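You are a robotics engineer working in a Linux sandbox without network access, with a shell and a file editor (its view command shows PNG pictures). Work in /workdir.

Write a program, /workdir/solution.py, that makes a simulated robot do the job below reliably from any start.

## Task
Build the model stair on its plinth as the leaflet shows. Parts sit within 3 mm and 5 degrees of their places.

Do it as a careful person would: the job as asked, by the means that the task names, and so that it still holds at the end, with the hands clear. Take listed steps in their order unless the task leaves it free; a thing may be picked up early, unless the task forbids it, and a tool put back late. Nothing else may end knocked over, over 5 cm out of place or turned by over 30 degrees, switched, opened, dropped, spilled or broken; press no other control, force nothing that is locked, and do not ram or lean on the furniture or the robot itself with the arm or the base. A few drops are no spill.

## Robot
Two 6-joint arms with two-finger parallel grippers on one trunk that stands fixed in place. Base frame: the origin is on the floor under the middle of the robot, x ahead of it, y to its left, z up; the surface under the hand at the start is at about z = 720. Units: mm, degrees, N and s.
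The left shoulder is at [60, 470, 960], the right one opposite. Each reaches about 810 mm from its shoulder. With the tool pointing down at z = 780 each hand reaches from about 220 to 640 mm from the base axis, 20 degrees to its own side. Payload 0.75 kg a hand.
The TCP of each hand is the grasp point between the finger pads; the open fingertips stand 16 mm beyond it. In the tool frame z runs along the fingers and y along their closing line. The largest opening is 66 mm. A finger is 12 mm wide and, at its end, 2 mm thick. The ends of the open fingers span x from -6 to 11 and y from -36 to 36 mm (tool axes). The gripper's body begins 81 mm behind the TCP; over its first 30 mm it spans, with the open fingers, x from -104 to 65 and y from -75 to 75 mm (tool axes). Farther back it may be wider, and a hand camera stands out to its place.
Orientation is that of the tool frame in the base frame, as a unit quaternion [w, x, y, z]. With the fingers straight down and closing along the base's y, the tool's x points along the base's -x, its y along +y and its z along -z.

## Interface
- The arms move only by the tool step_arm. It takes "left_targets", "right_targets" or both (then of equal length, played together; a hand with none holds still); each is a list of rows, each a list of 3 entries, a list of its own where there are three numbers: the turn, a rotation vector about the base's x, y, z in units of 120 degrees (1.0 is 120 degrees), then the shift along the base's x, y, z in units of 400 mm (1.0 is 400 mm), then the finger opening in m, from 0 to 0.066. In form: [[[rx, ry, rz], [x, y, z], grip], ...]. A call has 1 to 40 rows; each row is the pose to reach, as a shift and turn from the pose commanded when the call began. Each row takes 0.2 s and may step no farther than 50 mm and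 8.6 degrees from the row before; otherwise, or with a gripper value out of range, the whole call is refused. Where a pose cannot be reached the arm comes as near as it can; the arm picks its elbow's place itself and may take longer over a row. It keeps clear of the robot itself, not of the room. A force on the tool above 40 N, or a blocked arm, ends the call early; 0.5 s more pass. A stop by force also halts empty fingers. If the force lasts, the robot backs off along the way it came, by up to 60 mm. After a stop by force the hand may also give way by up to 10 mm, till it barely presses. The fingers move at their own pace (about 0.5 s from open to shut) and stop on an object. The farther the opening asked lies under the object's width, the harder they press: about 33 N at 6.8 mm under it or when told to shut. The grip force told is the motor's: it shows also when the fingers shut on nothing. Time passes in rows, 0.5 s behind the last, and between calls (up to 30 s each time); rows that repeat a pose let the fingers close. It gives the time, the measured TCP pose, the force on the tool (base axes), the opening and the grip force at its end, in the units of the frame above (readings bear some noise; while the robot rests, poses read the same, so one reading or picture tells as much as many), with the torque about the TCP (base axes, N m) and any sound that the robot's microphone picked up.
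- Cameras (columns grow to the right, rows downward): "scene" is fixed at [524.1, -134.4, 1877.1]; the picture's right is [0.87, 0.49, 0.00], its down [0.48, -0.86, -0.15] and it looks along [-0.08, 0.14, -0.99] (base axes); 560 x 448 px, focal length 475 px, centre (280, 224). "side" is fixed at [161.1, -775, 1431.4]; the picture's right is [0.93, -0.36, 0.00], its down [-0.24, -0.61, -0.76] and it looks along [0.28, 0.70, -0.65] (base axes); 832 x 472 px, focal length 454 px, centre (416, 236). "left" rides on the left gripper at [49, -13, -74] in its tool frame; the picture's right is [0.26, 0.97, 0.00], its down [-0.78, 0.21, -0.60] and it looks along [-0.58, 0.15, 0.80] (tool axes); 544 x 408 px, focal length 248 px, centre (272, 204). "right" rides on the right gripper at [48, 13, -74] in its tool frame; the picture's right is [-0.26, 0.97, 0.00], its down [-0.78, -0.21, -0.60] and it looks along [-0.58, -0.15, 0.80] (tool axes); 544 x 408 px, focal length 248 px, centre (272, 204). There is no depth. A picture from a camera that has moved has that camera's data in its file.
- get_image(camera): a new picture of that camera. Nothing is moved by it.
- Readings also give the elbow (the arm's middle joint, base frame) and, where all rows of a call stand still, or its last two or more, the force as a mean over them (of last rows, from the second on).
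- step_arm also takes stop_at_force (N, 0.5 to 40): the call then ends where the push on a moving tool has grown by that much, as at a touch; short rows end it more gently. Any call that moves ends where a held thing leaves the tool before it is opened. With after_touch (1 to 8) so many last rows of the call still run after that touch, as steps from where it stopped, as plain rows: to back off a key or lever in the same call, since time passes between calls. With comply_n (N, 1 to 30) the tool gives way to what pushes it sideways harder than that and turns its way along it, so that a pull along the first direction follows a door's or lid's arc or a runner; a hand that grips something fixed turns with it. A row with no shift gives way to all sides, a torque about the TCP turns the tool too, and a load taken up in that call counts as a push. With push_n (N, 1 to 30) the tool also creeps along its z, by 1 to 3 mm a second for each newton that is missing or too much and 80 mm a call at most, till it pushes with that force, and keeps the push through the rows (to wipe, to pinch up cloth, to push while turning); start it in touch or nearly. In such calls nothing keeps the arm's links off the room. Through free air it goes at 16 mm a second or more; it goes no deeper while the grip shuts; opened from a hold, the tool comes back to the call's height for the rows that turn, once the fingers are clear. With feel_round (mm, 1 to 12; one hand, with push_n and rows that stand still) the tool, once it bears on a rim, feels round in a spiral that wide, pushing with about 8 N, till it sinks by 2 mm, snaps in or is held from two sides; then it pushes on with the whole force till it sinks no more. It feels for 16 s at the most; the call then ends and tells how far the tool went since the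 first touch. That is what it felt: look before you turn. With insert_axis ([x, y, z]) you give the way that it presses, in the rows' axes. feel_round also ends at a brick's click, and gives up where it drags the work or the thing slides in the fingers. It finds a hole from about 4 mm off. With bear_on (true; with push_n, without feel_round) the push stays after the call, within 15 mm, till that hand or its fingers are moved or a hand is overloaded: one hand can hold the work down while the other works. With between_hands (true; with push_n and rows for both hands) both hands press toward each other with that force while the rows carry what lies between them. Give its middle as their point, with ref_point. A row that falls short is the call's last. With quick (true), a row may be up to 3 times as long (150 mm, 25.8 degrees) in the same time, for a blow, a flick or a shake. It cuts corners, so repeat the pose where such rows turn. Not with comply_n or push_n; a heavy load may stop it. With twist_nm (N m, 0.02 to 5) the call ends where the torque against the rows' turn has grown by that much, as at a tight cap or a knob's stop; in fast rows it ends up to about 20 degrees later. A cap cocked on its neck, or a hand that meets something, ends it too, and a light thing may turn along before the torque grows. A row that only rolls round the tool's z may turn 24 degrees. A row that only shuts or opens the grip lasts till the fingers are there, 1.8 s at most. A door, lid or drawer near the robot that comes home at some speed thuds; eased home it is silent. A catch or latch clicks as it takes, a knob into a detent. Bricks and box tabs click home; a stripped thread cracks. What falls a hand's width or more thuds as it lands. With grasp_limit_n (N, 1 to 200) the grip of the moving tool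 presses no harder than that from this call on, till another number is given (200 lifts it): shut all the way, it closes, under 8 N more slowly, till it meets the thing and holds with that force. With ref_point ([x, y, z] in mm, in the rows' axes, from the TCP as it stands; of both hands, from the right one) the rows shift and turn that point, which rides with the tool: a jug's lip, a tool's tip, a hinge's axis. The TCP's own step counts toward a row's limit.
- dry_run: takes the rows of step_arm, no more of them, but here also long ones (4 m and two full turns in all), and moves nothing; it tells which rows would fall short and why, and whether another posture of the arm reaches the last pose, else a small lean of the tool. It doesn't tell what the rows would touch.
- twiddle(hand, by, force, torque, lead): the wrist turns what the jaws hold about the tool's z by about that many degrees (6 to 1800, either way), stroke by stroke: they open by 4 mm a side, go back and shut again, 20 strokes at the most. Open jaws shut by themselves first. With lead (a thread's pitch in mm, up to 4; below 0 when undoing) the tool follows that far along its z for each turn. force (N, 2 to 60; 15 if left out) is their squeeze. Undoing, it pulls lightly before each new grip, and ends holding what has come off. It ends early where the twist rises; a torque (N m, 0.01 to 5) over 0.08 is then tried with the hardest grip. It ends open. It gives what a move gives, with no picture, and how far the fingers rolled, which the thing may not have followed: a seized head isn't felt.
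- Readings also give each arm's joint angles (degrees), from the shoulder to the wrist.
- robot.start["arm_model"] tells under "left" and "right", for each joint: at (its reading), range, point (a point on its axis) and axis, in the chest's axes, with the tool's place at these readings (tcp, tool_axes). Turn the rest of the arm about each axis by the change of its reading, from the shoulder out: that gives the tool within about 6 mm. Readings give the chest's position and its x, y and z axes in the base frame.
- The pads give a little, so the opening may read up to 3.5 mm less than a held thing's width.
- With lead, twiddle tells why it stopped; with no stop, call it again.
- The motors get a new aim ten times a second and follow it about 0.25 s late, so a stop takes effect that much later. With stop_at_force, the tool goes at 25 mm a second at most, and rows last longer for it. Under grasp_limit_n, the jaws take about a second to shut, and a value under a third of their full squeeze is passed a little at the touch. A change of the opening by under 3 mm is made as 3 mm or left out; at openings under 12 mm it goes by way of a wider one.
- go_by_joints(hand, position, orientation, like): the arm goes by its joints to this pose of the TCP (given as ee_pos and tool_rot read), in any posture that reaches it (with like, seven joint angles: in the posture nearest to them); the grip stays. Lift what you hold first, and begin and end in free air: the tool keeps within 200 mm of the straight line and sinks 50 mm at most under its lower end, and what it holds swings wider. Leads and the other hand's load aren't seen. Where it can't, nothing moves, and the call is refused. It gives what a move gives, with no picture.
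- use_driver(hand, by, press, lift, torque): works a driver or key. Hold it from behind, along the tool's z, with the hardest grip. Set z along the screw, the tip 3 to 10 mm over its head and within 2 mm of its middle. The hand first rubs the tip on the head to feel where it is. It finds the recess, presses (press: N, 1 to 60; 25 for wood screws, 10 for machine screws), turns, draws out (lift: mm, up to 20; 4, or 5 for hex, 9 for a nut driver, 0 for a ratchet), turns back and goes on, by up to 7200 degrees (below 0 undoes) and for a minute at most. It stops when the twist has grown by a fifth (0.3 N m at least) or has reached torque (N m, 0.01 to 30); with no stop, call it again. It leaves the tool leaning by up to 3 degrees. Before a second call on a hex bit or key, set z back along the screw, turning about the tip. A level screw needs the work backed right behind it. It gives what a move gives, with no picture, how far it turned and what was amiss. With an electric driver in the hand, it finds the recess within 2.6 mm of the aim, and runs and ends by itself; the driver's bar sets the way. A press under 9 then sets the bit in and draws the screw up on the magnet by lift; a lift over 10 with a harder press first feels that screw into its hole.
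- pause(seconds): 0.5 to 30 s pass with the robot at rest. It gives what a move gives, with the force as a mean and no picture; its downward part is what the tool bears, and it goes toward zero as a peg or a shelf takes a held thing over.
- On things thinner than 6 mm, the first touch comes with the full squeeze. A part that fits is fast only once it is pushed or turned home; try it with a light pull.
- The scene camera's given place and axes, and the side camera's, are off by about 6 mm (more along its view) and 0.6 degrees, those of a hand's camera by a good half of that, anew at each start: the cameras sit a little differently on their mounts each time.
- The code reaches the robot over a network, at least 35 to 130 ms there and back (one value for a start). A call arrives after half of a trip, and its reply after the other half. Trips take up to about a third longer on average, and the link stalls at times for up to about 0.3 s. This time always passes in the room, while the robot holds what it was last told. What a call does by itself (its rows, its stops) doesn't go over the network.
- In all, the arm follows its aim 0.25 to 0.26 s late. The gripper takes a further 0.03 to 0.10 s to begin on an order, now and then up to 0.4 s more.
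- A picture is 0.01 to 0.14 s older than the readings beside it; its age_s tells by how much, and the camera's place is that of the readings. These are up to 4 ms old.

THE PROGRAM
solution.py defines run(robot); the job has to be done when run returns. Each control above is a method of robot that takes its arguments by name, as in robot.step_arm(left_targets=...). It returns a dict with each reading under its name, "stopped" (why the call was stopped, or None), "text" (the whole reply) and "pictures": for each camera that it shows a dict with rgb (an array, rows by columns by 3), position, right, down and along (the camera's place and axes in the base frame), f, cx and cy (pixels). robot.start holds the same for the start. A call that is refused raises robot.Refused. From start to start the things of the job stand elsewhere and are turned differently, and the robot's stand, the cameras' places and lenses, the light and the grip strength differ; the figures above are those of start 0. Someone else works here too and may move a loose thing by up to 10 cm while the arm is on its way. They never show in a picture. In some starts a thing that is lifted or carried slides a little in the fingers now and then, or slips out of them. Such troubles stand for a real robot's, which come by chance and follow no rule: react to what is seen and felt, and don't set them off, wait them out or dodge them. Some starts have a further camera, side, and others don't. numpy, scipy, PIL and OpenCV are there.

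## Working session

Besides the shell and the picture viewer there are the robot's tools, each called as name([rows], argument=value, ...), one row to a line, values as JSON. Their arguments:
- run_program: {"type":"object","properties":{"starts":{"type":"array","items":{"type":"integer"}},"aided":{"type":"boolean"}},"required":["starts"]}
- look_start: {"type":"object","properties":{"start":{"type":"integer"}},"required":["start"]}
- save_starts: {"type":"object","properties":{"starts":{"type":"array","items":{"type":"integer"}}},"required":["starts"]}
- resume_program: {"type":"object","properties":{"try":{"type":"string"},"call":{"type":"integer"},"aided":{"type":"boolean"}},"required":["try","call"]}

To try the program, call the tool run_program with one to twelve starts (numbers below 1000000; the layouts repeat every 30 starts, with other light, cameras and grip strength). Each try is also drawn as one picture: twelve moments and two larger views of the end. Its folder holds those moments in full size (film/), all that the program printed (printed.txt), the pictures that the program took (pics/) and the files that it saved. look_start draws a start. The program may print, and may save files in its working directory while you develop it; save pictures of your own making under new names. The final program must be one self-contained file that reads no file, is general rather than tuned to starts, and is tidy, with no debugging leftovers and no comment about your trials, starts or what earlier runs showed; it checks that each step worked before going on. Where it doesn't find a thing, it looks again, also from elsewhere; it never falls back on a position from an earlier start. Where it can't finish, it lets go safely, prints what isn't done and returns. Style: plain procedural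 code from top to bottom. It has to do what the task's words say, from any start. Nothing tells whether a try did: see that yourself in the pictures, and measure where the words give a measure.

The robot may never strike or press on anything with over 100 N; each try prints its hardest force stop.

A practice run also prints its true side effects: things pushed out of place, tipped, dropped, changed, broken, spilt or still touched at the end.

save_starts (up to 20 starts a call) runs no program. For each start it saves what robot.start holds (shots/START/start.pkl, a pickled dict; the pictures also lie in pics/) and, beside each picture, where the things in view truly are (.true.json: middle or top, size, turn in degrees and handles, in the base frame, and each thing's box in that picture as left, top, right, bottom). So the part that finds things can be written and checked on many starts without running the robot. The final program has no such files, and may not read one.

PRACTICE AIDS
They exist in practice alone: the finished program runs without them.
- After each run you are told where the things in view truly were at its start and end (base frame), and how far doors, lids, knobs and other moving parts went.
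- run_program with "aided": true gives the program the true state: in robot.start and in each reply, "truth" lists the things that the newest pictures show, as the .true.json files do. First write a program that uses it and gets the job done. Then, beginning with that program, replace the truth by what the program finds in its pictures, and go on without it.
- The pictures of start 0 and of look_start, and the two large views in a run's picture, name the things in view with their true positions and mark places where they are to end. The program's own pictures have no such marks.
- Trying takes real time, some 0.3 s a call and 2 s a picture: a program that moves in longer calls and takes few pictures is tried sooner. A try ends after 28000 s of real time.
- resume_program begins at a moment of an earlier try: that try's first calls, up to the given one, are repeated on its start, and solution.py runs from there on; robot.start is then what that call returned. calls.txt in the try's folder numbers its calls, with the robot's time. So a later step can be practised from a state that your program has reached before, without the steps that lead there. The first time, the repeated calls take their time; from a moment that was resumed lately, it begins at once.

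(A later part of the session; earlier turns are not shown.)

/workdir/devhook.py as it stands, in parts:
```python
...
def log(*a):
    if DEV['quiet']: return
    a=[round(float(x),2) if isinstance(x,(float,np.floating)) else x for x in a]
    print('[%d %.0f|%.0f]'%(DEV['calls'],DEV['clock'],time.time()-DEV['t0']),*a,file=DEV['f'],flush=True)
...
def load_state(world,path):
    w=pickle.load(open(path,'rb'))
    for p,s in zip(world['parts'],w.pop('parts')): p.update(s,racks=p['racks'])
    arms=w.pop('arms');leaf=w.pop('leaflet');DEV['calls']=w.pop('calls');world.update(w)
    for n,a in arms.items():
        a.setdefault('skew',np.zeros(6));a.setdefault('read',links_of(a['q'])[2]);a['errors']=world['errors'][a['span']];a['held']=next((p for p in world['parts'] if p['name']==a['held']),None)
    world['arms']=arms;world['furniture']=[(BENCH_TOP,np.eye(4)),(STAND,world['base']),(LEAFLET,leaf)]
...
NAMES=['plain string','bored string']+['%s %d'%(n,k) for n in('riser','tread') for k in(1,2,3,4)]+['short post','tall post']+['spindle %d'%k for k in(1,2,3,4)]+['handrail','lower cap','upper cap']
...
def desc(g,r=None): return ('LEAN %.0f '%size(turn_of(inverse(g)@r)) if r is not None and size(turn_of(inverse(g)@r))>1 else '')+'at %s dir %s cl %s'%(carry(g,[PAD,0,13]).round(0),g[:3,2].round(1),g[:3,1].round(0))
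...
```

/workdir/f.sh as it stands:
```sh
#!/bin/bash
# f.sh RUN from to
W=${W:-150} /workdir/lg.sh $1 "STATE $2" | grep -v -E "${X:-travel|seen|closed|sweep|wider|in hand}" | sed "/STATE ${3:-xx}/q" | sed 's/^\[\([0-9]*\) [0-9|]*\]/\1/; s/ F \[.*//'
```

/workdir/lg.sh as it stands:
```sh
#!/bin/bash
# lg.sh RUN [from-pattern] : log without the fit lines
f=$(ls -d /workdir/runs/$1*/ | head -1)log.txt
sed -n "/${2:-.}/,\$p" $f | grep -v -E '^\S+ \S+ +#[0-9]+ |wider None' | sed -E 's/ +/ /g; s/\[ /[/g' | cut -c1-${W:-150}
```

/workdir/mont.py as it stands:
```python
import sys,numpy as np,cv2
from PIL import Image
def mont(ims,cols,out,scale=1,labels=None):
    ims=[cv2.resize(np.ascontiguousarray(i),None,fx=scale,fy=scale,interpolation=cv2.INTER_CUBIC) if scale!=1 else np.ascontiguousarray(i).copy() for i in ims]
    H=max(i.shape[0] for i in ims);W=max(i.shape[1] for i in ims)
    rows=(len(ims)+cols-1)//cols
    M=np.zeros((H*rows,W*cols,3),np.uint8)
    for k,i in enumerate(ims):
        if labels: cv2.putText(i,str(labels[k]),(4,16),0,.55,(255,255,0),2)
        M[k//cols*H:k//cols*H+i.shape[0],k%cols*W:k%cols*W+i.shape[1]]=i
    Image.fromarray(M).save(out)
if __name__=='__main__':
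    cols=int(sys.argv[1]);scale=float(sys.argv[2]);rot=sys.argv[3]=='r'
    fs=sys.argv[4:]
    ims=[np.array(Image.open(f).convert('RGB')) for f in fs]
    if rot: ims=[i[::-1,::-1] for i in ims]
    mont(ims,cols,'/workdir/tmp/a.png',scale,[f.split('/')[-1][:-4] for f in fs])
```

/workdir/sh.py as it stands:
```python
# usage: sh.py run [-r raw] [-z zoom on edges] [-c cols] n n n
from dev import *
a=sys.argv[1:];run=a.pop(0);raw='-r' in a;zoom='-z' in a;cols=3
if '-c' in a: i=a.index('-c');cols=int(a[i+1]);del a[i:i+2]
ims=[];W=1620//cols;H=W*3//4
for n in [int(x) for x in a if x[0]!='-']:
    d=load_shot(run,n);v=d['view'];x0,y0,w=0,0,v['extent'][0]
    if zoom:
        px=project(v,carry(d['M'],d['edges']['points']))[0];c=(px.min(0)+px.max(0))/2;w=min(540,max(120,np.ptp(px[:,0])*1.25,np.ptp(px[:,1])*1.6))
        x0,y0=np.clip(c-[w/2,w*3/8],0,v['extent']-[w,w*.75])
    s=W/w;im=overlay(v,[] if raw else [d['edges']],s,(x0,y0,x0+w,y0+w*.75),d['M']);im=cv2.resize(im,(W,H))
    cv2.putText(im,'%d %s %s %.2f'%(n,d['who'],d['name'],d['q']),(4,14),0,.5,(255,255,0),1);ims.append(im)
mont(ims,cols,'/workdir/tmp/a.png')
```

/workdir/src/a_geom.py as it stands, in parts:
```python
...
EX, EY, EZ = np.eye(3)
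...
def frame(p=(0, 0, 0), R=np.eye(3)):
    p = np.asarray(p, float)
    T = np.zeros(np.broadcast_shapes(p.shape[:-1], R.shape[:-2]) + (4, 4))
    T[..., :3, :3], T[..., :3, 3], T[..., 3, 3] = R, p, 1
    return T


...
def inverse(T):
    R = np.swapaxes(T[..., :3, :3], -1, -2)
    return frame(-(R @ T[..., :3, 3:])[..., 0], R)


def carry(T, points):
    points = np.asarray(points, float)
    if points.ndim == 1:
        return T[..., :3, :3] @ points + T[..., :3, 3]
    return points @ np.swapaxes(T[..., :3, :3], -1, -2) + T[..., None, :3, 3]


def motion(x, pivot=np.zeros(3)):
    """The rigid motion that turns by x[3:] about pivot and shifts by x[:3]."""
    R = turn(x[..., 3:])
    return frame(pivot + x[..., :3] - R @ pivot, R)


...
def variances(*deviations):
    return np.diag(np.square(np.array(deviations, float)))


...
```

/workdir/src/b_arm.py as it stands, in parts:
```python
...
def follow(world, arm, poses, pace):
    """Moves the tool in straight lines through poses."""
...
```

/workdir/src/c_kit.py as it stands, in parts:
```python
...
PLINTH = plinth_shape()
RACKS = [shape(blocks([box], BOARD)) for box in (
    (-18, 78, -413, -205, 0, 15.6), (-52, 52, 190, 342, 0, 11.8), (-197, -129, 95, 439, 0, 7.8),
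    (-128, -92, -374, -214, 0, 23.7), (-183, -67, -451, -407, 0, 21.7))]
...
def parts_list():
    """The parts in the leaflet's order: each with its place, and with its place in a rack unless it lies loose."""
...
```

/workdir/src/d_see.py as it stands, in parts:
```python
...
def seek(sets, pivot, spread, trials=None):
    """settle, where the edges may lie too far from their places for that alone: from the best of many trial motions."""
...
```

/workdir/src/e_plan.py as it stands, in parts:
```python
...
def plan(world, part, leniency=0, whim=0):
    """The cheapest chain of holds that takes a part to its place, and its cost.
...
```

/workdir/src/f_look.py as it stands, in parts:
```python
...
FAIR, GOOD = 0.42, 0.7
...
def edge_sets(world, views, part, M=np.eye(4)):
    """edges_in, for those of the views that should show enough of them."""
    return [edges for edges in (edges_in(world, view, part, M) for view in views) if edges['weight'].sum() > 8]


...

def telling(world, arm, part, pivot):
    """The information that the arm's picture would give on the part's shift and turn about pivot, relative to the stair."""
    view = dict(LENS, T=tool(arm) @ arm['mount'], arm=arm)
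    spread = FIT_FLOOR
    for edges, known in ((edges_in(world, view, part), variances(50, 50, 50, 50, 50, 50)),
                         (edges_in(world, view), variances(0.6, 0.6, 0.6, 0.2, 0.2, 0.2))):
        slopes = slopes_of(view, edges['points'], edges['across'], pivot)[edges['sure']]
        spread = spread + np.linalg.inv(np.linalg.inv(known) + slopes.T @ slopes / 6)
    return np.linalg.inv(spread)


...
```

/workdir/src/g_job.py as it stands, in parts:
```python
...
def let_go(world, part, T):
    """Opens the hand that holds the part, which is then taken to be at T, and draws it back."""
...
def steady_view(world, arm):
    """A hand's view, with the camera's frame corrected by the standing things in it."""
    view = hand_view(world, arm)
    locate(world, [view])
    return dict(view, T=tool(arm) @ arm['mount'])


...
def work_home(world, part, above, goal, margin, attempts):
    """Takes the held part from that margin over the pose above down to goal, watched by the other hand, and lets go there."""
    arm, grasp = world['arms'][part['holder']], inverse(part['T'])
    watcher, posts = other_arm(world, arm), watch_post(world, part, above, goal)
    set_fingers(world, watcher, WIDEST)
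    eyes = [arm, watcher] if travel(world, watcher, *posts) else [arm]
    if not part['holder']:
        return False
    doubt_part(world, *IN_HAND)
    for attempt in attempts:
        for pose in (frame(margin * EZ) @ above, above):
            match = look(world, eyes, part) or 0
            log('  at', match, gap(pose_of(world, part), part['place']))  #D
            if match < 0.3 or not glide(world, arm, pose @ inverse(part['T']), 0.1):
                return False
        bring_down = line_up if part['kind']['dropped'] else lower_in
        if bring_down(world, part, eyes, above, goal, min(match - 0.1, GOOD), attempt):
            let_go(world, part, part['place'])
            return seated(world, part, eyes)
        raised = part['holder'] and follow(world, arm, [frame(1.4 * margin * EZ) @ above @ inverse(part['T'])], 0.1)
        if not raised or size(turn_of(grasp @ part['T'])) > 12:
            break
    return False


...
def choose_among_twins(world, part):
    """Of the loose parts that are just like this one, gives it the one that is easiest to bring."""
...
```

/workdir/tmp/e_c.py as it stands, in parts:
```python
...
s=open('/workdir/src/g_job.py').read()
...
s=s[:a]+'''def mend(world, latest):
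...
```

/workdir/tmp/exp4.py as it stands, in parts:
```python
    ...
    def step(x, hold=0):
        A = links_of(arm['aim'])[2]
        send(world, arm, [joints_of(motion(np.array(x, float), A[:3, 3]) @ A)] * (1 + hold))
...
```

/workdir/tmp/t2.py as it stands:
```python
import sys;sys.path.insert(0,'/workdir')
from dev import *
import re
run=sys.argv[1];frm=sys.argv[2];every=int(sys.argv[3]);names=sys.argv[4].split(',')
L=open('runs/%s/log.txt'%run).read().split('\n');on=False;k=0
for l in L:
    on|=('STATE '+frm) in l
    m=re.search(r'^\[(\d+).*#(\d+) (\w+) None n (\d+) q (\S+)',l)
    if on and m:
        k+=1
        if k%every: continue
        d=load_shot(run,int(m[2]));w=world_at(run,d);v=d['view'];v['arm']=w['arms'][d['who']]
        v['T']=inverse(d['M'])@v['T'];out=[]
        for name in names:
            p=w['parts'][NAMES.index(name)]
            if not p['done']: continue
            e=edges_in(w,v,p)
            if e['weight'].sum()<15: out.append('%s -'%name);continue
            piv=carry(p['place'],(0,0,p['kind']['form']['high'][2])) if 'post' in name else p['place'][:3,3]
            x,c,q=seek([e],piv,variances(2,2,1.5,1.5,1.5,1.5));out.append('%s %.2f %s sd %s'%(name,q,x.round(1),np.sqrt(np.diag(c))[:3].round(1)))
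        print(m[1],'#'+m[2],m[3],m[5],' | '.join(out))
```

```bash
cd /workdir; grep -E "^\[(367|370|376) " runs/060_start210/log.txt | cut -c1-170; X="travel|wider|posts" ./f.sh 060_start210 "tread 1" "tread 3" | grep -v '#' | cut -c1-130 | awk '$1>540' | awk '/PLAN|PUT|STATE|seen|hand/ || NR%6==0' | cut -c1-130
```

```text
[367 678|798]    #253 left tread 1 n 166 q 0.78 x [ 0.16  0.09 -0.16  0.02  0.    0.  ] sd [0.24 0.11 0.23 0.41 0.19 0.15]
[367 678|798]    #254 right tread 1 n 73 q 0.82 x [-0.11 -0.02 -0.05 -0.12  0.02 -0.01] sd [0.31 0.46 0.44 0.41 0.25 0.21]
[367 678|798]   lower 0 0 0 h 11.93 off [ 0.09  2.01 11.8   0.02  0.18  0.1 ] F [-3.8, 3.1, -1.1]
[370 680|802]    #255 left tread 1 n 166 q 0.79 x [ 0.1   0.03 -0.09  0.05 -0.05  0.  ] sd [0.24 0.1  0.23 0.39 0.19 0.15]
[370 680|802]    #256 right tread 1 n 70 q 0.81 x [ 0.06  0.   -0.   -0.09 -0.   -0.  ] sd [0.31 0.52 0.48 0.41 0.26 0.22]
[370 680|802]   lower 0 0 0 h 11.0 off [ 0.46  2.16 10.94 -0.01  0.07  0.27] F [4.9, -2.3, 1.3]
[376 685|809]    #259 left tread 1 n 166 q 0.79 x [ 0.09 -0.01 -0.08  0.17 -0.05 -0.01] sd [0.23 0.1  0.23 0.38 0.19 0.14]
[376 685|809]    #260 right tread 1 n 69 q 0.78 x [-0.1  -0.08 -0.11 -0.13  0.04 -0.03] sd [0.32 0.6  0.55 0.43 0.28 0.25]
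[376 685|809]   lower 0 0 0 h 9.63 off [-0.17  2.26  9.43  0.44  0.41  0.33] F [-6.1, 6.4, -0.5]
547 PLAN tread 1 1.12 0 0 left at [-58. 1. -0.] dir [0. 0. -1.] cl [0. 1. 0.]
562 lower 0 0 0 h 10.5 off [0.73 2.29 10.25 0.19 0.4 0.22]
580 lower 0 0 0 h 9.47 off [0.6 2.09 9.45 0.02 0.03 0.28]
599 lower 0 0 0 h 10.34 off [0.77 2.3 10.16 0.31 0.35 0.29]
617 at 0.78 [-0.09 4.54 20.48 0.08 -0.04 -0.02]
636 lower 0 0 0 h 12.27 off [0.63 2.25 12.16 0.04 0.17 0.5 ]
655 lower 0 0 0 h 11.63 off [1.06 2.17 11.42 0.2 0.34 0.07]
673 lower 0 0 0 h 9.68 off [0.09 2.56 9.61 0.21 0.17 0.5 ]
692 lower 0 0 0 h 10.99 off [0.93 2.36 10.91 0.2 0.17 0.37]
710 at 0.79 [-2.2 6.31 18.51 0.31 0.42 0.05]
729 lower 0 0 0 h 10.04 off [-0.03 2.5 9.9 0.17 0.25 0.55]
739 PLAN tread 1 2.12 0 0 left at [-58. 1. -0.] dir [0.1 0. -1. ] cl [0. 1. 0.]
751 lower 0 0 0 h 11.16 off [6.21 10.28 11.14 0.54 0.2 0.91]
769 lower 0 0 0 h 9.94 off [4.53 10.39 9.94 0.5 0.17 1.06]
788 lower 0 0 0 h 10.66 off [0.71 2.47 10.48 0.35 0.36 0.43]
806 at 0.78 [1.09 2.7 23.43 0.01 -0.1 -0.08]
825 lower 0 0 0 h 9.48 off [0.8 2.44 9.41 0.23 0.17 0.24]
844 lower 0 0 0 h 11.4 off [7.08 10.03 11.42 0.35 -0.07 1.1 ]
862 lower 0 0 0 h 10.15 off [7.84 10.2 10.13 0.25 -0.1 0.83]
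881 lower 0 0 0 h 10.77 off [0.57 2.45 10.63 0.05 0.21 0.57]
899 at 0.77 [-1.95 5.41 23.12 0.32 0.28 -0.02]
918 lower 0 0 0 h 10.3 off [1.04 2.64 10.02 0.38 0.49 0.35]
931 PLAN tread 1 3.12 0 0 left at [-58. 1. -1.] dir [0.1 0. -1. ] cl [0. 1. 0.]
939 inspect V2 tread 1 [0.14 0.14 0.14 0.14 0.06 0.05] [1. 1. 89.] [-118. 22. 4.] TRUE None
943 PLAN tread 1 4.12 1.5 0 left at [22. -0. 0.] dir [-0. 0. -1.] cl [0. 1. 0.] -> right at [56. 1. 0.] dir [-0.2 0. 1. ] cl [0. -
952 seen tread 1 [0.57 0.16 0.71 0.66 0.41 -0.51]
955 in hand [0.87 -0.34 -0.53 0.12 0.34 -0.19] 51.9
955 PLAN tread 1 4.25 0 0 left at [23. 0. -0.] dir [0. 0. -1.] cl [0. 1. 0.] -> right at [-21. -0. 3.] dir [0.2 0. 1. ] cl [0. 1. 
966 seen tread 1 [0.27 -0.28 0.34 -0.2 0.06 0.55]
970 in hand [1.09 -0.09 0.71 0.22 -0.23 0.12] 51.9
970 PLAN tread 1 4.38 0 0 right at [-23. -0. 2.] dir [0.2 0. 1. ] cl [0. 1. -0.] -> left at [-57. 1. -0.] dir [0.3 0. -0.9] cl [-0
980 seen tread 1 [0.47 0.56 1.56 -0.2 0.26 0.29]
984 in hand [-0.69 0.06 0.11 -0.01 0.06 0.35] 49.2
984 PLAN tread 1 4.5 0 0 left at [-57. 1. -0.] dir [0.3 0. -0.9] cl [0. -1. 0.]
997 lower 0 0 0 h 9.89 off [1.98 2.25 9.86 0.02 0.05 0.3 ]
1005 PUT tread 1 0.77 [0.14 0.27 0.02 -0.48 -0.05 -0.37]
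1007 STATE tread 2 call 1007
1010 PLAN tread 2 0 0 0 left at [-57. 1. -0.] dir [-0. 0. -1.] cl [0. 1. 0.] -> right at [21. -0. 3.] dir [-0.3 0. 0.9] cl [0. -1.
1019 seen tread 2 [-0.24 0.14 0.02 0.19 0.03 0.01]
1022 in hand [-1.47 -0.28 0.7 0.11 -0.62 0.78] 49.2
1022 PLAN tread 2 0.12 0 0 left at [-59. 1. 0.] dir [-0. 0. -1.] cl [-0. 1. 0.]
1033 lower 0 0 0 h 14.68 off [5.25 7.7 14.73 0.38 0.05 0.68]
1051 lower 0 0 0 h 11.74 off [9.25 9.37 11.61 0.22 -0.24 0.92]
1070 lower 0 0 0 h 12.2 off [2.16 2.36 12.22 0.14 0.02 0.53]
1088 at 0.69 [-0.15 6.77 23.7 -0.29 0.34 -0.05]
1107 lower 0 0 0 h 13.28 off [6.9 8.91 13.35 0.3 -0.01 1.2 ]
1126 lower 0 0 0 h 11.44 off [0.7 2.51 11.48 0.34 0.05 0.32]
1144 lower 0 0 0 h 8.93 off [1.23 2.29 8.89 0.21 0.13 0.27]
1163 lower 0 0 0 h 10.66 off [2.57 2.16 10.57 0.13 -0.16 0.5 ]
1181 at 0.67 [1.62 3.63 24.4 -0.84 -0.22 0.32]
1200 lower 0 0 0 h 10.27 off [6.59 10.35 10.27 0.41 0.14 1.05]
1213 PLAN tread 2 1.12 0 0 left at [-59. 2. -0.] dir [0.1 0. -1. ] cl [-0. 1. 0.]
1221 at 0.77 [0.75 3.96 21.71 -0.41 -0.13 -0.04]
1230 PUT tread 2 0.76 [-0.07 0.08 0.04 -0.01 0.08 -0.23]
1232 STATE tread 3 call 1232
```

```bash
cd /workdir; grep -E "^\[(769|997|1000) " runs/060_start210/log.txt | cut -c1-150;  OMP_NUM_THREADS=1 python3 sh.py 060_start210 -c 3 251 252 253 254 259 260 >/dev/null; OMP_NUM_THREADS=1 python3 tmp/t2.py 060_start210 "tread 1" 1 "riser 2,riser 3,plain string" | cut -c1-220 | head -12
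```

```text
[769 1068|1245]    #557 left tread 1 n 167 q 0.76 x [-0.06 -0.02  0.06  0.02  0.01 -0.  ] sd [0.24 0.11 0.22 0.37 0.18 0.15]
[769 1068|1245]    #558 right tread 1 n 119 q 0.88 x [-0.02  0.17  0.19 -0.09 -0.04  0.03] sd [0.28 0.55 0.64 0.4  0.29 0.25]
[769 1068|1245]   lower 0 0 0 h 9.94 off [ 4.53 10.39  9.94  0.5   0.17  1.06] F [-8.2, 10.4, -1.1]
[997 1415|1707]    #716 left tread 1 n 66 q 0.78 x [ 0.01  0.03  0.15  0.06 -0.16  0.05] sd [0.13 0.11 0.28 0.51 0.6  0.24]
[997 1415|1707]    #717 right tread 1 n 83 q 0.84 x [ 0.15 -0.13 -0.16 -0.09  0.1  -0.06] sd [0.31 0.41 0.55 0.49 0.44 0.24]
[997 1415|1707]   lower 0 0 0 h 9.89 off [1.98 2.25 9.86 0.02 0.05 0.3 ] F [1.4, 0.7, 0.5]
[1000 1418|1709]    #718 left tread 1 n 67 q 0.64 x [-0.02  0.08 -0.21  0.11  0.09  0.11] sd [0.14 0.11 0.29 0.56 0.63 0.25]
[1000 1418|1709]    #719 right tread 1 n 81 q 0.87 x [ 0.17 -0.07  0.08 -0.05 -0.08 -0.02] sd [0.31 0.44 0.59 0.53 0.47 0.25]
[1000 1418|1709]   lower 0 0 0 h 9.58 off [ 0.45  0.08  9.47 -0.14  0.11  0.21] F [8.7, -8.4, 0.0]
344 #237 left 0.7 riser 2 - | riser 3 - | plain string -
347 #239 left 0.72 riser 2 - | riser 3 - | plain string 0.88 [ 0.1  0.1  0.2  0.1 -0.3  0. ] sd [1.7 0.8 1.1]
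350 #241 left 0.69 riser 2 - | riser 3 - | plain string -
356 #243 left 0.68 riser 2 - | riser 3 - | plain string -
360 #245 left 0.63 riser 2 - | riser 3 - | plain string 0.72 [-0.1  0.2  0.2  0.   0.   0.1] sd [1.3 0.5 1.3]
360 #246 right 0.8 riser 2 - | riser 3 - | plain string 0.94 [-0.2 -0.  -0.1  0.   0.  -0. ] sd [1.3 1.3 1.1]
363 #249 left 0.68 riser 2 - | riser 3 - | plain string -
363 #250 right 0.79 riser 2 1.00 [-0.  -0.6 -0.3  0.   0.1 -0.1] sd [2.  1.2 1.2] | riser 3 - | plain string 0.94 [-0.   0.1  0.1  0.1  0.2  0. ] sd [1.3 1.4 1.2]
391 #269 left 0.7 riser 2 - | riser 3 - | plain string -
391 #270 right 0.78 riser 2 1.04 [ 0.  -0.4 -0.2  0.  -0.   0.1] sd [2.  1.2 1.2] | riser 3 - | plain string 0.92 [-0.1  0.2  0.2  0.2  0.1 -0.2] sd [1.3 1.4 1.2]
394 #273 left 0.71 riser 2 - | riser 3 - | plain string -
394 #274 right 0.78 riser 2 1.03 [ 0.  -0.3 -0.2  0.  -0.   0. ] sd [2.  1.2 1.2] | riser 3 - | plain string 0.92 [-0.   0.1  0.1  0.1  0.1 -0.2] sd [1.3 1.4 1.2]Traceback (most recent call last):
  File "/workdir/tmp/t2.py", line 21, in <module>
    print(m[1],'#'+m[2],m[3],m[5],' | '.join(out))
    ~~~~~^^^^^^^^^^^^^^^^^^^^^^^^^^^^^^^^^^^^^^^^^
BrokenPipeError: [Errno 32] Broken pipe
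```

View /workdir/tmp/a.png

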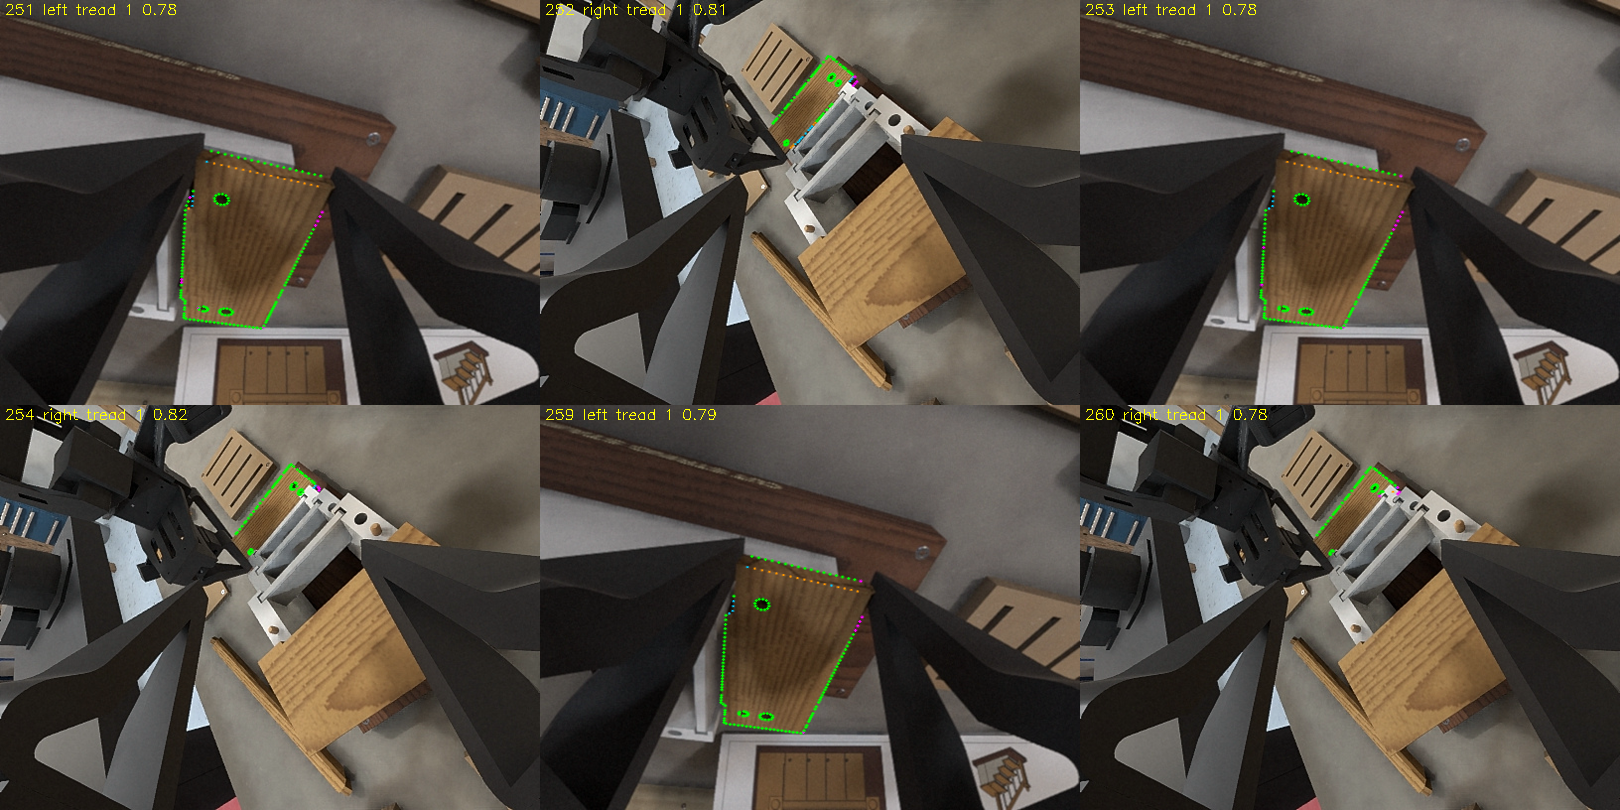

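```bash
cd /workdir; python3 - <<'EOF'
import re,glob,collections,numpy as np
rows=[]
for f in sorted(glob.glob('runs/0[456][0-9]_*/log.txt')):
    if '049_' in f: continue
    cur=None
    for l in open(f):
        m=re.search(r'PLAN (tread \d) (\S+) (\S+) \S+ (\w+) at \[([^\]]*)\] dir \[([^\]]*)\] cl \[([^\]]*)\]\s*$',l)
        if m and '->' not in l: cur=dict(run=f[5:-8],name=m[1],sb=float(m[2]),arm=m[4],at=np.array(m[5].split(),float),dir=np.array(m[6].split(),float),n=0,off=[]);rows.append(cur)
        elif 'PLAN' in l or 'STATE' in l or 'PUT' in l: cur=None
        elif cur and '  lower' in l: cur['n']+=1;cur['off'].append(np.array(re.search(r'off \[([^\]]*)\]',l)[1].split(),float))
g=collections.defaultdict(list)
for r in rows:
    if r['sb']<1: g[(r['arm'],int(np.sign(r['at'][0])*(abs(r['at'][0])>40)),round(r['dir'][0],1))].append(r['n'])
for k in sorted(g): print(k,len(g[k]),'mean %.1f'%np.mean(g[k]),sorted(g[k])[-6:])
for r in rows:
    if r['n']>8: o=np.array(r['off']);print(r['run'],r['name'],r['sb'],r['arm'],r['at'],r['dir'],r['n'],np.median(o[:,:2],0))
EOF
sed -n 1,95p src/b_arm.py; grep -n "def place_costs" -B32 -A32 src/e_plan.py
```

```text
('left', -1, np.float64(-0.0)) 11 mean 12.8 [1, 2, 7, 34, 48, 48]
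('left', -1, np.float64(0.2)) 29 mean 1.7 [3, 4, 5, 6, 6, 7]
('left', -1, np.float64(0.3)) 54 mean 1.2 [3, 3, 4, 5, 6, 7]
('left', -1, np.float64(0.4)) 1 mean 5.0 [5]
('left', -1, np.float64(0.5)) 32 mean 1.3 [3, 3, 3, 5, 6, 7]
('left', -1, np.float64(0.6)) 16 mean 1.5 [1, 2, 2, 3, 6, 8]
('left', -1, np.float64(0.8)) 3 mean 0.7 [0, 1, 1]
('left', -1, np.float64(0.9)) 10 mean 2.5 [2, 2, 3, 4, 4, 5]
('left', 0, np.float64(0.5)) 2 mean 0.5 [0, 1]
('left', 1, np.float64(-0.2)) 8 mean 2.1 [0, 0, 1, 2, 5, 9]
('left', 1, np.float64(-0.0)) 3 mean 8.0 [2, 2, 20]
('left', 1, np.float64(0.6)) 2 mean 8.0 [0, 16]
('right', -1, np.float64(-0.0)) 2 mean 1.0 [0, 2]
('right', -1, np.float64(0.2)) 1 mean 7.0 [7]
('right', -1, np.float64(0.3)) 39 mean 3.5 [6, 6, 8, 9, 17, 17]
('right', -1, np.float64(0.4)) 1 mean 2.0 [2]
('right', -1, np.float64(0.5)) 14 mean 4.4 [4, 4, 4, 5, 8, 21]
('right', -1, np.float64(0.6)) 4 mean 3.2 [1, 2, 4, 6]
('right', -1, np.float64(0.8)) 32 mean 3.5 [4, 5, 5, 5, 12, 22]
('right', -1, np.float64(0.9)) 36 mean 4.4 [8, 12, 14, 15, 16, 17]
('right', -1, np.float64(1.0)) 9 mean 3.8 [2, 2, 5, 5, 6, 11]
('right', 0, np.float64(-0.0)) 3 mean 4.0 [2, 4, 6]
('right', 0, np.float64(0.2)) 10 mean 2.0 [2, 2, 2, 2, 2, 6]
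('right', 0, np.float64(0.3)) 19 mean 3.6 [5, 5, 5, 5, 9, 10]
('right', 0, np.float64(0.5)) 4 mean 5.0 [2, 6, 6, 6]
040_start53 tread 2 0.25 right [-56.   1.  -1.] [ 0.9  0.  -0.5] 17 [-0.37  0.87]
041_start45 tread 2 0.25 right [-57.   1.   1.] [ 0.8  0.  -0.6] 12 [-0.785  0.815]
041_start45 tread 4 0.25 right [-22.   0.   2.] [ 0.3  0.  -0.9] 10 [-0.07  0.88]
041_start48 tread 4 0.25 right [-57.   1.  -1.] [ 0.5  0.  -0.9] 21 [-0.32  1.1 ]
045_start100 tread 3 0.25 right [-57.   1.  -0.] [ 1.  -0.  -0.2] 11 [-1.16  1.44]
045_start130 tread 4 0.25 right [-22.  -0.   1.] [ 0.3  0.  -0.9] 9 [ 0.36 -0.98]
045_start90 tread 2 0.12 left [-59.   1.  -0.] [-0. -0. -1.] 34 [2.31 2.44]
045_start92 tread 3 0.25 right [-57.   1.   0.] [ 0.9  0.  -0.5] 14 [-0.56   0.005]
046_start101 tread 1 0.25 right [-57.   1.   0.] [ 0.3 -0.  -0.9] 17 [-1.55  2.65]
046_start110 tread 2 0.25 right [-58.   1.   1.] [ 0.3  0.  -0.9] 17 [0.27 0.69]
046_start96 tread 1 0.12 left [56.  1. -1.] [-0.2 -0.  -1. ] 9 [0.9 1.5]
046_start96 tread 2 0.12 left [57.  1. -1.] [-0. -0. -1.] 20 [1.275 1.96 ]
055_start161 tread 3 0.25 right [-57.   1.  -1.] [ 0.8  0.  -0.6] 22 [-1.325  1.63 ]
055_start166 tread 2 0.25 right [-57.   1.  -0.] [ 0.9 -0.  -0.5] 12 [-1.28   1.735]
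055_start166 tread 3 0.25 right [-57.   1.  -0.] [ 0.9 -0.  -0.3] 15 [-0.59  0.62]
055_start167 tread 4 0.12 left [55.  1.  0.] [ 0.6  0.  -0.8] 16 [0.315 0.96 ]
060_start210 tread 1 0.12 left [-58.   1.  -1.] [-0. -0. -1.] 48 [0.505 2.19 ]
060_start210 tread 1 1.12 left [-58.   1.  -0.] [ 0.  0. -1.] 48 [0.455 2.25 ]
060_start210 tread 1 2.12 left [-58.   1.  -0.] [ 0.1  0.  -1. ] 48 [0.785 2.635]
060_start210 tread 2 0.12 left [-59.   1.   0.] [-0.  0. -1.] 48 [3.91  5.105]
060_start215 tread 2 0.25 right [-58.   1.   0.] [ 0.3  0.  -0.9] 9 [-0.59  0.68]
060_start220 tread 2 0.25 right [-58.   1.  -1.] [ 0.9 -0.  -0.3] 16 [-1.11   1.545]
# ---------------------------------------------------------------- the arms
# Joint angles are waist, shoulder, elbow and three of the wrist, each counted about +z or +y of its link.

SHOULDERS = dict(left=(60, 470, 960), right=(60, -470, 960))
LOWEST, HIGHEST = np.array([-150, -70, 24, -166, 10, -166]), np.array([150, 66, 170, 166, 112, 166])
PLAY, SOFTNESS = np.array([0.12, 0.2, 0.14, 0.09, 0.11, 0.08]), np.array([0, 1, 0.8, 4.4, 1.7, 0])
LEVERS = np.array([11, 11, 9, 3.5, 4.5, 2.5])
ARM_DOUBT = variances(1.2, 1, 1, 3, 3, 3, 14, 14, 10, 0.5, 0.5, 0.7, 1, 1, 1, 0.4, 0.4, 0.4, 0.5, 0.5, 0.5, 0.12, 0.12, 0.12)
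WIDEST = 66


def links_of(q):
    """The frames of upper arm, forearm and tool, seen from the shoulder."""
    waist, shoulder, elbow, roll, pitch, twist = np.moveaxis(q, -1, 0)
    upper = spin(EZ, waist) @ spin(EY, shoulder)
    fore = upper @ frame((60, 0, 300)) @ spin(EY, elbow)
    return upper, fore, fore @ frame(300 * EZ) @ spin(EZ, roll) @ spin(EY, pitch) @ spin(EZ, twist) @ frame(199.7 * EZ)


def joints_of(T):
    """The joint angles for tool frames seen from the shoulder; what is out of reach gives a straight elbow."""
    x, y, z = np.moveaxis(carry(T, -199.7 * EZ), -1, 0)
    upper, crook = np.hypot(60, 300), np.arctan2(60, 300)
    bend = np.arccos(np.clip((x * x + y * y + z * z - upper ** 2 - 300 ** 2) / (600 * upper), -1, 1))
    lean = np.arctan2(np.hypot(x, y), z) - np.arctan2(300 * np.sin(bend), upper + 300 * np.cos(bend))
    waist = np.arctan2(y, x)
    R = (spin(EY, -np.degrees(lean + bend)) @ spin(EZ, -np.degrees(waist)) @ T)[..., :3, :3]
    return np.degrees(np.stack([waist, lean - crook, bend + crook, np.arctan2(R[..., 1, 2], R[..., 0, 2]),
                                np.arccos(np.clip(R[..., 2, 2], -1, 1)), np.arctan2(R[..., 2, 1], -R[..., 2, 0])], -1))


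def leeway(q):
    return np.minimum(q - LOWEST, HIGHEST - q).min(-1)


def tool_at(arm, q, errors=None):
    """Where the tool truly is at joint readings q.

    The errors are six joint offsets and the shifts and turns of the shoulder, of the tool, and of the tool just here."""
    e = arm['errors'] if errors is None else errors
    return arm['base'] @ motion(e[..., 6:12]) @ links_of(q + e[..., :6])[2] @ motion(e[..., 12:18] + e[..., 18:])


def joints_for(arm, T):
    e = arm['errors']
    return joints_of(inverse(arm['base'] @ motion(e[6:12])) @ T @ inverse(motion(e[12:18] + e[18:]))) - e[:6]


def tool(arm):
    return tool_at(arm, arm['q'])


def finger_shape(side, whole):
    tip, heel = corners_of(-1.6, 8.5, 0, 1.9, 16, 16), corners_of(-19.5, 18.1, 5.1, 24.1, -33.3, -33.3)
    knuckle = corners_of(-26, 30.5, 6, 27, -52, -42) + corners_of(-21, 22, 8.5, 28, -57, -57)
    pieces = [tip + heel, heel + knuckle, corners_of(-20.6, 20.3, 8.5, 27.5, -81, -57)]
    return shape([hull(np.multiply(p, (1, side, 1)), BLACK) for p in pieces[:3 if whole else 1]], step=3 if whole else 1.5)


def palm_shape(side):
    return shape(blocks([(-23, 26, -75, 75, -112, -81), (-36, 36, -60, 60, -114, -107), (-40, 25, -28, 28, -215, -112),
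                         (45, 66, 13 * side - 12, 13 * side + 12, -92, -70), (-112, -62, -23, 23, -137, -93),
                         (-70, -36, -15, 15, -150, -115)], BLACK), step=8)


FINGERS = {side: finger_shape(side, True) for side in (1, -1)}
BLADES = {side: finger_shape(side, False) for side in (1, -1)}
PALMS = dict(left=palm_shape(-1), right=palm_shape(1))
UPPER_ARM = shape(blocks([(-30, 30, -36, 36, -30, 330), (30, 90, -36, 36, 265, 335)], BLACK), step=20)
FOREARM = shape(blocks([(-32, 32, -36, 36, -30, 325)], BLACK), step=20)
FINGER_SKIN = skin_of(FINGERS[1], 6)
PALM_SKINS = {name: skin_of(form, 14) for name, form in PALMS.items()}
UPPER_SKIN, FORE_SKIN = skin_of(UPPER_ARM, 35), skin_of(FOREARM, 30)


def finger_points(opening):
    """Points on both fingers in the tool frame, for one opening or for each of several."""
    one = FINGER_SKIN + np.multiply.outer(opening, EY / 2)[..., None, :]
    return np.concatenate([one, one * (1, -1, 1)], -2)


def hand_bodies(name, T, opening):
    return [(FINGERS[side], T @ frame(side * opening / 2 * EY)) for side in (1, -1)] + [(PALMS[name], T)]


def limbs_at(arm, q):
    upper, fore, _ = links_of(q + arm['errors'][:6])
    base = arm['base'] @ motion(arm['errors'][6:12])
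    return base @ upper, base @ fore


def arm_bodies(arm):
    upper, fore = limbs_at(arm, arm['q'])
    return hand_bodies(arm['name'], tool(arm), arm['width']) + [(UPPER_ARM, upper), (FOREARM, fore)]

113-    frames = [held] + [held @ frame(-back * EZ) for back in BACK_OFF[::-1]] + [pose @ grasps for pose in poses[:-1]]
114-    q = joints_for(arm, np.array(frames))
115-    free = leeway(q).min(0)
116-    live = np.flatnonzero((free > -leniency) & (np.abs(q - q[0]).max((0, 2)) < 45))
117-    least = np.full(len(grasps), 8.0)
118-    for k in range(len(q)):
119-        if len(live):
120-            opening = opening_for(widths[live], slack) if k <= len(BACK_OFF) else widths[live] + 2
121-            least[live] = np.minimum(least[live], room_at(arm, q[k, live], opening, bodies, enough=8.0))
122-            live = live[least[live] > 0.8 - leniency]
123-    upward = (held @ arm['mount'])[:, 2, 2]
124-    costs = np.full(len(grasps), np.inf)
125-    tight = 4 / np.maximum(least, 1) + 3 * np.maximum(1 - least, 0) - 0.5
126-    costs[live] = (tight + np.maximum(10 - free, 0) / 6 + 2 * np.maximum(upward + 0.55, 0))[live]
127-    return costs
128-
129-
130-def way_out(world, part):
131-    """Poses through which a part is lifted from where it stands, the highest first."""
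132-    rises = np.array([70, 50, 35, 25])
133-    free = room(carry(frame(np.outer(rises, EZ)) @ part['T'], part['kind']['skin']), 0, things(world, part), 14)
134-    top = rises[np.flatnonzero(free >= free.max() - 1)[-1]]
135-    return [frame(rise * EZ) @ part['T'] for rise in (top, 12, 0)]
136-
137-
138-def by_family(kind, costs):
139-    """For each grasp the least cost among those that the part's symmetry makes the same, and which of them has it."""
140-    table = costs.reshape(-1, kind['families'])
141-    best = table.argmin(0) * kind['families'] + np.arange(kind['families'])
142-    return np.tile(table.min(0), len(table)), np.tile(best, len(table))
143-
144-
145:def place_costs(world, arm, part, grasps, widths, leniency=0):
146-    """For each grasp the cost of setting the part into its place, and the way that is best for it."""
147-    table = [extra + stance_costs(world, arm, part, grasps, widths, [part['place'] @ pose for pose in poses], 7, leniency)
148-             for extra, poses in part['kind']['ways']]
149-    hidden = np.clip(1 - carry(inverse(grasps), part['kind']['feet'][0])[:, 0] / 15, 0, 1)
150-    propped = part['kind']['dropped'] * np.abs(grasps[:, 2, 1])
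151-    return np.min(table, 0) + 3.5 * part['kind']['slim'] * hidden + 30 * propped, np.argmin(table, 0)
152-
153-
154-def pick_costs(world, arm, part, leniency):
155-    """For each grasp the cost of picking the part up with it, and how the hand comes at the part for that.
156-
157-    A narrow part that lies awkwardly is taken with the hand leaning over; the fingers tip it straight as they shut."""
158-    kind, poses = part['kind'], way_out(world, part)
159-    up, widths, table, reaches = (part['T'] @ kind['grasps'])[:, 2, :3], kind['widths'], [], []
160-    for lean in (0, *kind['leans']):
161-        if lean == 0 or (not part['racked'] and np.min(table) > 2 + abs(lean) / 4):
162-            reach = kind['grasps'] @ motion(np.c_[up * widths[:, None] * abs(lean) / 120, lean * np.cross(EY, up)], PINCH)
163-            costs = stance_costs(world, arm, part, reach, widths, poses, 10 - 1.7 * leniency, leniency)
164-            for side in (1, -1) if lean else ():
165-                tips = carry(reach, (PAD, 0, 14)) + side * reach[:, :3, 1] * (widths[:, None] / 2 - 2)
166-                costs[depth_in(kind['form'], tips) < -1] = np.inf
167-            table.append(costs + kind['costs'] + abs(lean) / 4 * (1 + (widths / 40) ** 4))
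168-            reaches.append(reach)
169-    return np.min(table, 0), np.array(reaches)[np.argmin(table, 0), np.arange(len(up))]
170-
171-
172-def easiest_pick(world, part, leniency):
173-    """The hold with which a part is most easily picked up, and its cost."""
174-    arms, kind = list(world['arms'].values()), part['kind']
175-    costs, reaches = map(np.array, zip(*(pick_costs(world, arm, part, leniency) for arm in arms)))
176-    side, best = np.unravel_index(costs.argmin(), costs.shape)
177-    return (arms[side], kind['grasps'][best], kind['widths'][best], reaches[side, best], None), costs.min()
```

```bash
cd /workdir; grep -n "^def plan" -A62 src/e_plan.py
```

```text
225:def plan(world, part, leniency=0, whim=0):
226-    """The cheapest chain of holds that takes a part to its place, and its cost.
227-
228-    A hold is (arm, grasp, width, how the hand comes at the part, the part's pose if it is handed over); a part that is in
229-    a hand already begins with that. Whim is added to the costs at random, so that a new try goes about it differently."""
230-    kind, holds, firsts, lasts = part['kind'], [], [], []
231-    grasps, widths, count = kind['grasps'], kind['widths'], len(kind['grasps'])
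232-    for arm in world['arms'].values():
233-        last = by_family(kind, place_costs(world, arm, part, grasps, widths, leniency)[0])[0] + kind['costs']
234-        first, reaches = np.full(count, np.inf), grasps
235-        if not part['holder']:
236-            costs, reaches = pick_costs(world, arm, part, leniency)
237-            costs += CHANCE.uniform(0, whim, count)
238-            best = by_family(kind, costs)[1]
239-            first[best] = costs[best]
240-        chosen = [np.argsort(first + last)[:5], CHANCE.permutation(count)[:120]]
241-        for costs in (first, last):
242-            chosen.append(np.argsort(costs + CHANCE.uniform(0, 4, count))[:min(200, (costs < np.inf).sum())])
243-        chosen = np.unique(np.concatenate(chosen))
244-        holds.append([(arm, grasps[k], widths[k], kind['costs'][k], reaches[k]) for k in chosen])
245-        firsts, lasts = firsts + list(first[chosen]), lasts + list(last[chosen])
246-        if arm['held'] is part:
247-            own = kind['turns'] @ inverse(part['T'])
248-            holds[-1].append((arm, own[0], part['width'], 0, None))
249-            firsts.append(0)
250-            lasts.append(place_costs(world, arm, part, own, np.full(len(own), part['width']), leniency + 2)[0].min())
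251-    apart = rough_apart(*([np.array([hold[k] for hold in side]) for side in holds] for k in (1, 2)))
252-    lefts, holds = len(holds[0]), holds[0] + holds[1]
253-    lengths, meetings = np.full((len(holds) + 2,) * 2, np.inf), {}
254-    lengths[:lefts, lefts:-2] = np.where(apart > 3, 5 + 20 / np.clip(apart, 3, 25), np.inf)
255-    lengths = np.minimum(lengths, lengths.T)
256-    lengths[:-2, :-2] += CHANCE.uniform(0, whim, len(holds)) + [hold[3] for hold in holds]
257-    lengths[-2, :-2], lengths[:-2, -1] = np.add(firsts, 0.01), np.add(lasts, 0.01)
258-    for _ in range(120):
259-        costs, before = dijkstra(lengths, indices=len(holds), return_predecessors=True)
260-        if costs[-1] == np.inf:
261-            break
262-        chain = [before[-1]]
263-        while before[chain[0]] < len(holds):
264-            chain.insert(0, before[chain[0]])
265-        for a, b in zip(chain, chain[1:]):
266-            if (a, b) not in meetings:
267-                fits = hands_apart(holds[a][:3], holds[b][:3]) > 3
268-                meetings[a, b] = meeting(world, holds[a][0], holds[b][0], part, holds[a][1], holds[b][1]) if fits else None
269-            if meetings[a, b] is None:
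270-                lengths[a] += 0.1
271-                lengths[:, b] += 0.1
272-                lengths[a, b] = np.inf
273-                break
274-        else:
275-            passes = [holds[b][:3] + (holds[b][1], meetings[a, b]) for a, b in zip(chain, chain[1:])]
276-            return [holds[chain[0]][:3] + (holds[chain[0]][4], None)] + passes, costs[-1]
277-    return None, np.inf
278-
279-
280-def resting_place(world, part):
281-    """A free and handy spot on the bench where the held part can be laid down, aslant if the hand needs that; or None."""
282-    arm, kind, count = world['arms'][part['holder']], part['kind'], 5000
283-    spots, grasp = CHANCE.uniform((-215, -400, 0), (-90, 400, 0), (count, 3)), inverse(part['T'])
284-    rests = CHANCE.choice(kind['rests'], count) @ CHANCE.choice(kind['turns'], count)
285-    tilts = CHANCE.choice((0, 0, 0, 15, 30, 45, 60), (count, 1))
286-    stances = frame(R=turn(tilts * unit(np.cross(EZ, (rests @ grasp)[:, :3, 2])))) @ rests
287-    tips = carry(grasp, corners_of(-2, 9, -part['width'] / 2 - 6, part['width'] / 2 + 6, 16, 16))
```

```bash
cd /workdir; mkdir -p old/v14; cp src/*.py old/v14/; cat > tmp/e2.py <<'EOF'
import sys; sys.path.insert(0,'/workdir/tmp'); from ed import *
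sub('e','''    """For each grasp the cost of setting the part into its place, and the way that is best for it."""
''','''    """For each grasp the cost of setting the part into its place, and the way that is best for it.

    A tread must not rest on a finger, and upright fingers at its end pass too close to the string's next step."""
''')
sub('e','''    propped = part['kind']['dropped'] * np.abs(grasps[:, 2, 1])
    return np.min(table, 0) + 3.5 * part['kind']['slim'] * hidden + 30 * propped, np.argmin(table, 0)
''','''    awkward = 30 * np.abs(grasps[:, 2, 1]) + 8 * (np.abs(grasps[:, 0, 3]) > 40) * (np.abs(grasps[:, 0, 2]) < 0.12)
    return np.min(table, 0) + 3.5 * part['kind']['slim'] * hidden + part['kind']['dropped'] * awkward, np.argmin(table, 0)
''')
sub('f','''def telling(world''','''def lean_under(world, arm, cap):
    """The shift that an arm's camera shows of the top of a cap's post, which has play in its socket."""
    top, posts = cap['place'][:3, 3], [part for part in world['parts'] if part['name'].endswith('post')]
    post = min(posts, key=lambda post: abs(post['place'][1, 3] - top[1]))
    foot, sets = post['place'][:3, 3], edge_sets(world, [steady_view(world, arm)], post)
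    x = seek(sets, foot, variances(0.3, 0.3, 0.2, 1.2, 0.6, 0.5))[0] if sets else np.zeros(6)
    log('  LEAN', carry(motion(x, foot), top) - top)  #D
    return frame((carry(motion(x, foot), top) - top) * (1, 1, 0))


def telling(world''')
sub('g','''    """Takes the held part from that margin over the pose above down to goal, watched by the other hand, and lets go there."""
''','''    """Takes the held part from that margin over the pose above down to goal, watched by the other hand, and lets go there.

    A cap that misses can push its post aslant, so later attempts aim at the post as it stands and then draw it upright."""
''')
sub('g','''    for attempt in attempts:
        for pose in (frame(margin * EZ) @ above, above):
''','''    for attempt in attempts:
        aslant = attempt > 0 and part['name'].endswith('cap')
        lean = lean_under(world, eyes[-1], part) if aslant else np.eye(4)
        for pose in (frame(margin * EZ) @ lean @ above, lean @ above):
''')
sub('g','''        if bring_down(world, part, eyes, above, goal, min(match - 0.1, GOOD), attempt):
            let_go(world, part, part['place'])
''','''        down = bring_down(world, part, eyes, lean @ above, lean @ goal, min(match - 0.1, GOOD), attempt)
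        if down and (not aslant or follow(world, arm, [goal @ inverse(part['T'])], 0.06)):
            let_go(world, part, part['place'])
''')
EOF
python3 tmp/e2.py; cat > tmp/t4.py <<'EOF'
import sys;sys.path.insert(0,'/workdir')
from dev import *
import re
for f in sorted(glob.glob('runs/0[456][0-9]_*/log.txt')):
    if '049_' in f: continue
    for l in open(f):
        m=re.search(r'PLAN (tread \d) 0\.12 \S+ \S+ (\w+) at \[([^\]]*)\] dir \[([^\]]*)\] cl \[([^\]]*)\]\s*$',l)
        if m and '->' not in l and abs(float(m[4].split()[0]))<.12 and abs(float(m[3].split()[0]))>40:
            run=f[5:-8];w=dict(parts=parts_list(),fixed=[(x,np.eye(4)) for x in [PLINTH]+RACKS]);load_state(w,'runs/%s/st/%s.pkl'%(run,m[1].replace(' ','_')))
            p=w['parts'][NAMES.index(m[1])]
            if p['T'] is None: continue
            choose_among_twins(w,p);h,c=plan(w,p)
            print(run,m[1],'%.1f'%c,h and ' -> '.join(x[0]['name']+' '+desc(x[1],x[3]) for x in h),flush=True)
EOF
time OMP_NUM_THREADS=1 python3 tmp/t4.py | cut -c1-260
```

```text
045_start90 tread 2 15.6 left at [-57.   1.  -0.] dir [-0.  0. -1.] cl [0. 1. 0.] -> right at [21. -0.  3.] dir [-0.2  0.   1. ] cl [ 0. -1.  0.] -> left at [-57.   1.  -0.] dir [ 0.9  0.  -0.5] cl [-0. -1. -0.]
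046_start109 tread 2 15.8 left at [57.  1. -0.] dir [-0.  0. -1.] cl [0. 1. 0.] -> right at [-2. -0.  2.] dir [-0.6  0.   0.8] cl [ 0. -1.  0.] -> left at [-57.   1.  -0.] dir [ 0.3  0.  -0.9] cl [0. 1. 0.]
046_start109 tread 4 4.0 left at [-22.  -0.   0.] dir [-0.  0. -1.] cl [-0. -1.  0.]
046_start119 tread 4 9.4 left at [55.  1. -0.] dir [-0.3  0.  -0.9] cl [0. 1. 0.] -> right at [-22.  -0.   0.] dir [ 0.5  0.  -0.9] cl [-0. -1. -0.]
046_start96 tread 2 15.8 left at [57.  1. -0.] dir [-0.  0. -1.] cl [0. 1. 0.] -> right at [ 1. -0.  3.] dir [0.5 0.  0.9] cl [ 0. -1. -0.] -> left at [-57.   1.  -0.] dir [ 0.3  0.  -0.9] cl [0. 1. 0.]
046_start96 tread 4 5.5 left at [56.  1.  2.] dir [ 0.5  0.  -0.9] cl [0. 1. 0.]
055_start169 tread 4 4.5 left at [-22.  -0.   0.] dir [-0.  0. -1.] cl [-0. -1.  0.]
060_start210 tread 1 15.8 left at [-57.   1.  -0.] dir [-0.  0. -1.] cl [0. 1. 0.] -> right at [21. -0.  3.] dir [-0.2  0.   1. ] cl [0. 1. 0.] -> left at [-57.   1.  -0.] dir [ 0.3  0.  -0.9] cl [0. 1. 0.]
060_start210 tread 2 15.6 left at [-57.   1.  -0.] dir [-0.  0. -1.] cl [0. 1. 0.] -> right at [19. -0.  1.] dir [-0.9  0.   0.3] cl [0. 1. 0.] -> left at [-57.   1.  -0.] dir [ 0.9  0.  -0.5] cl [-0. -1. -0.]
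060_start212 tread 4 9.2 left at [55.  1. -0.] dir [-0.5  0.  -0.9] cl [0. 1. 0.] -> right at [-22.  -0.   0.] dir [ 0.3  0.  -0.9] cl [-0. -1. -0.]
060_start216 tread 1 15.8 left at [57.  1. -0.] dir [-0.  0. -1.] cl [0. 1. 0.] -> right at [24. -0.  2.] dir [0.6 0.  0.8] cl [ 0. -1. -0.] -> left at [-57.   1.  -0.] dir [ 0.3  0.  -0.9] cl [0. 1. 0.]
real	0m43.915s
user	0m40.735s
sys	0m3.012s
```

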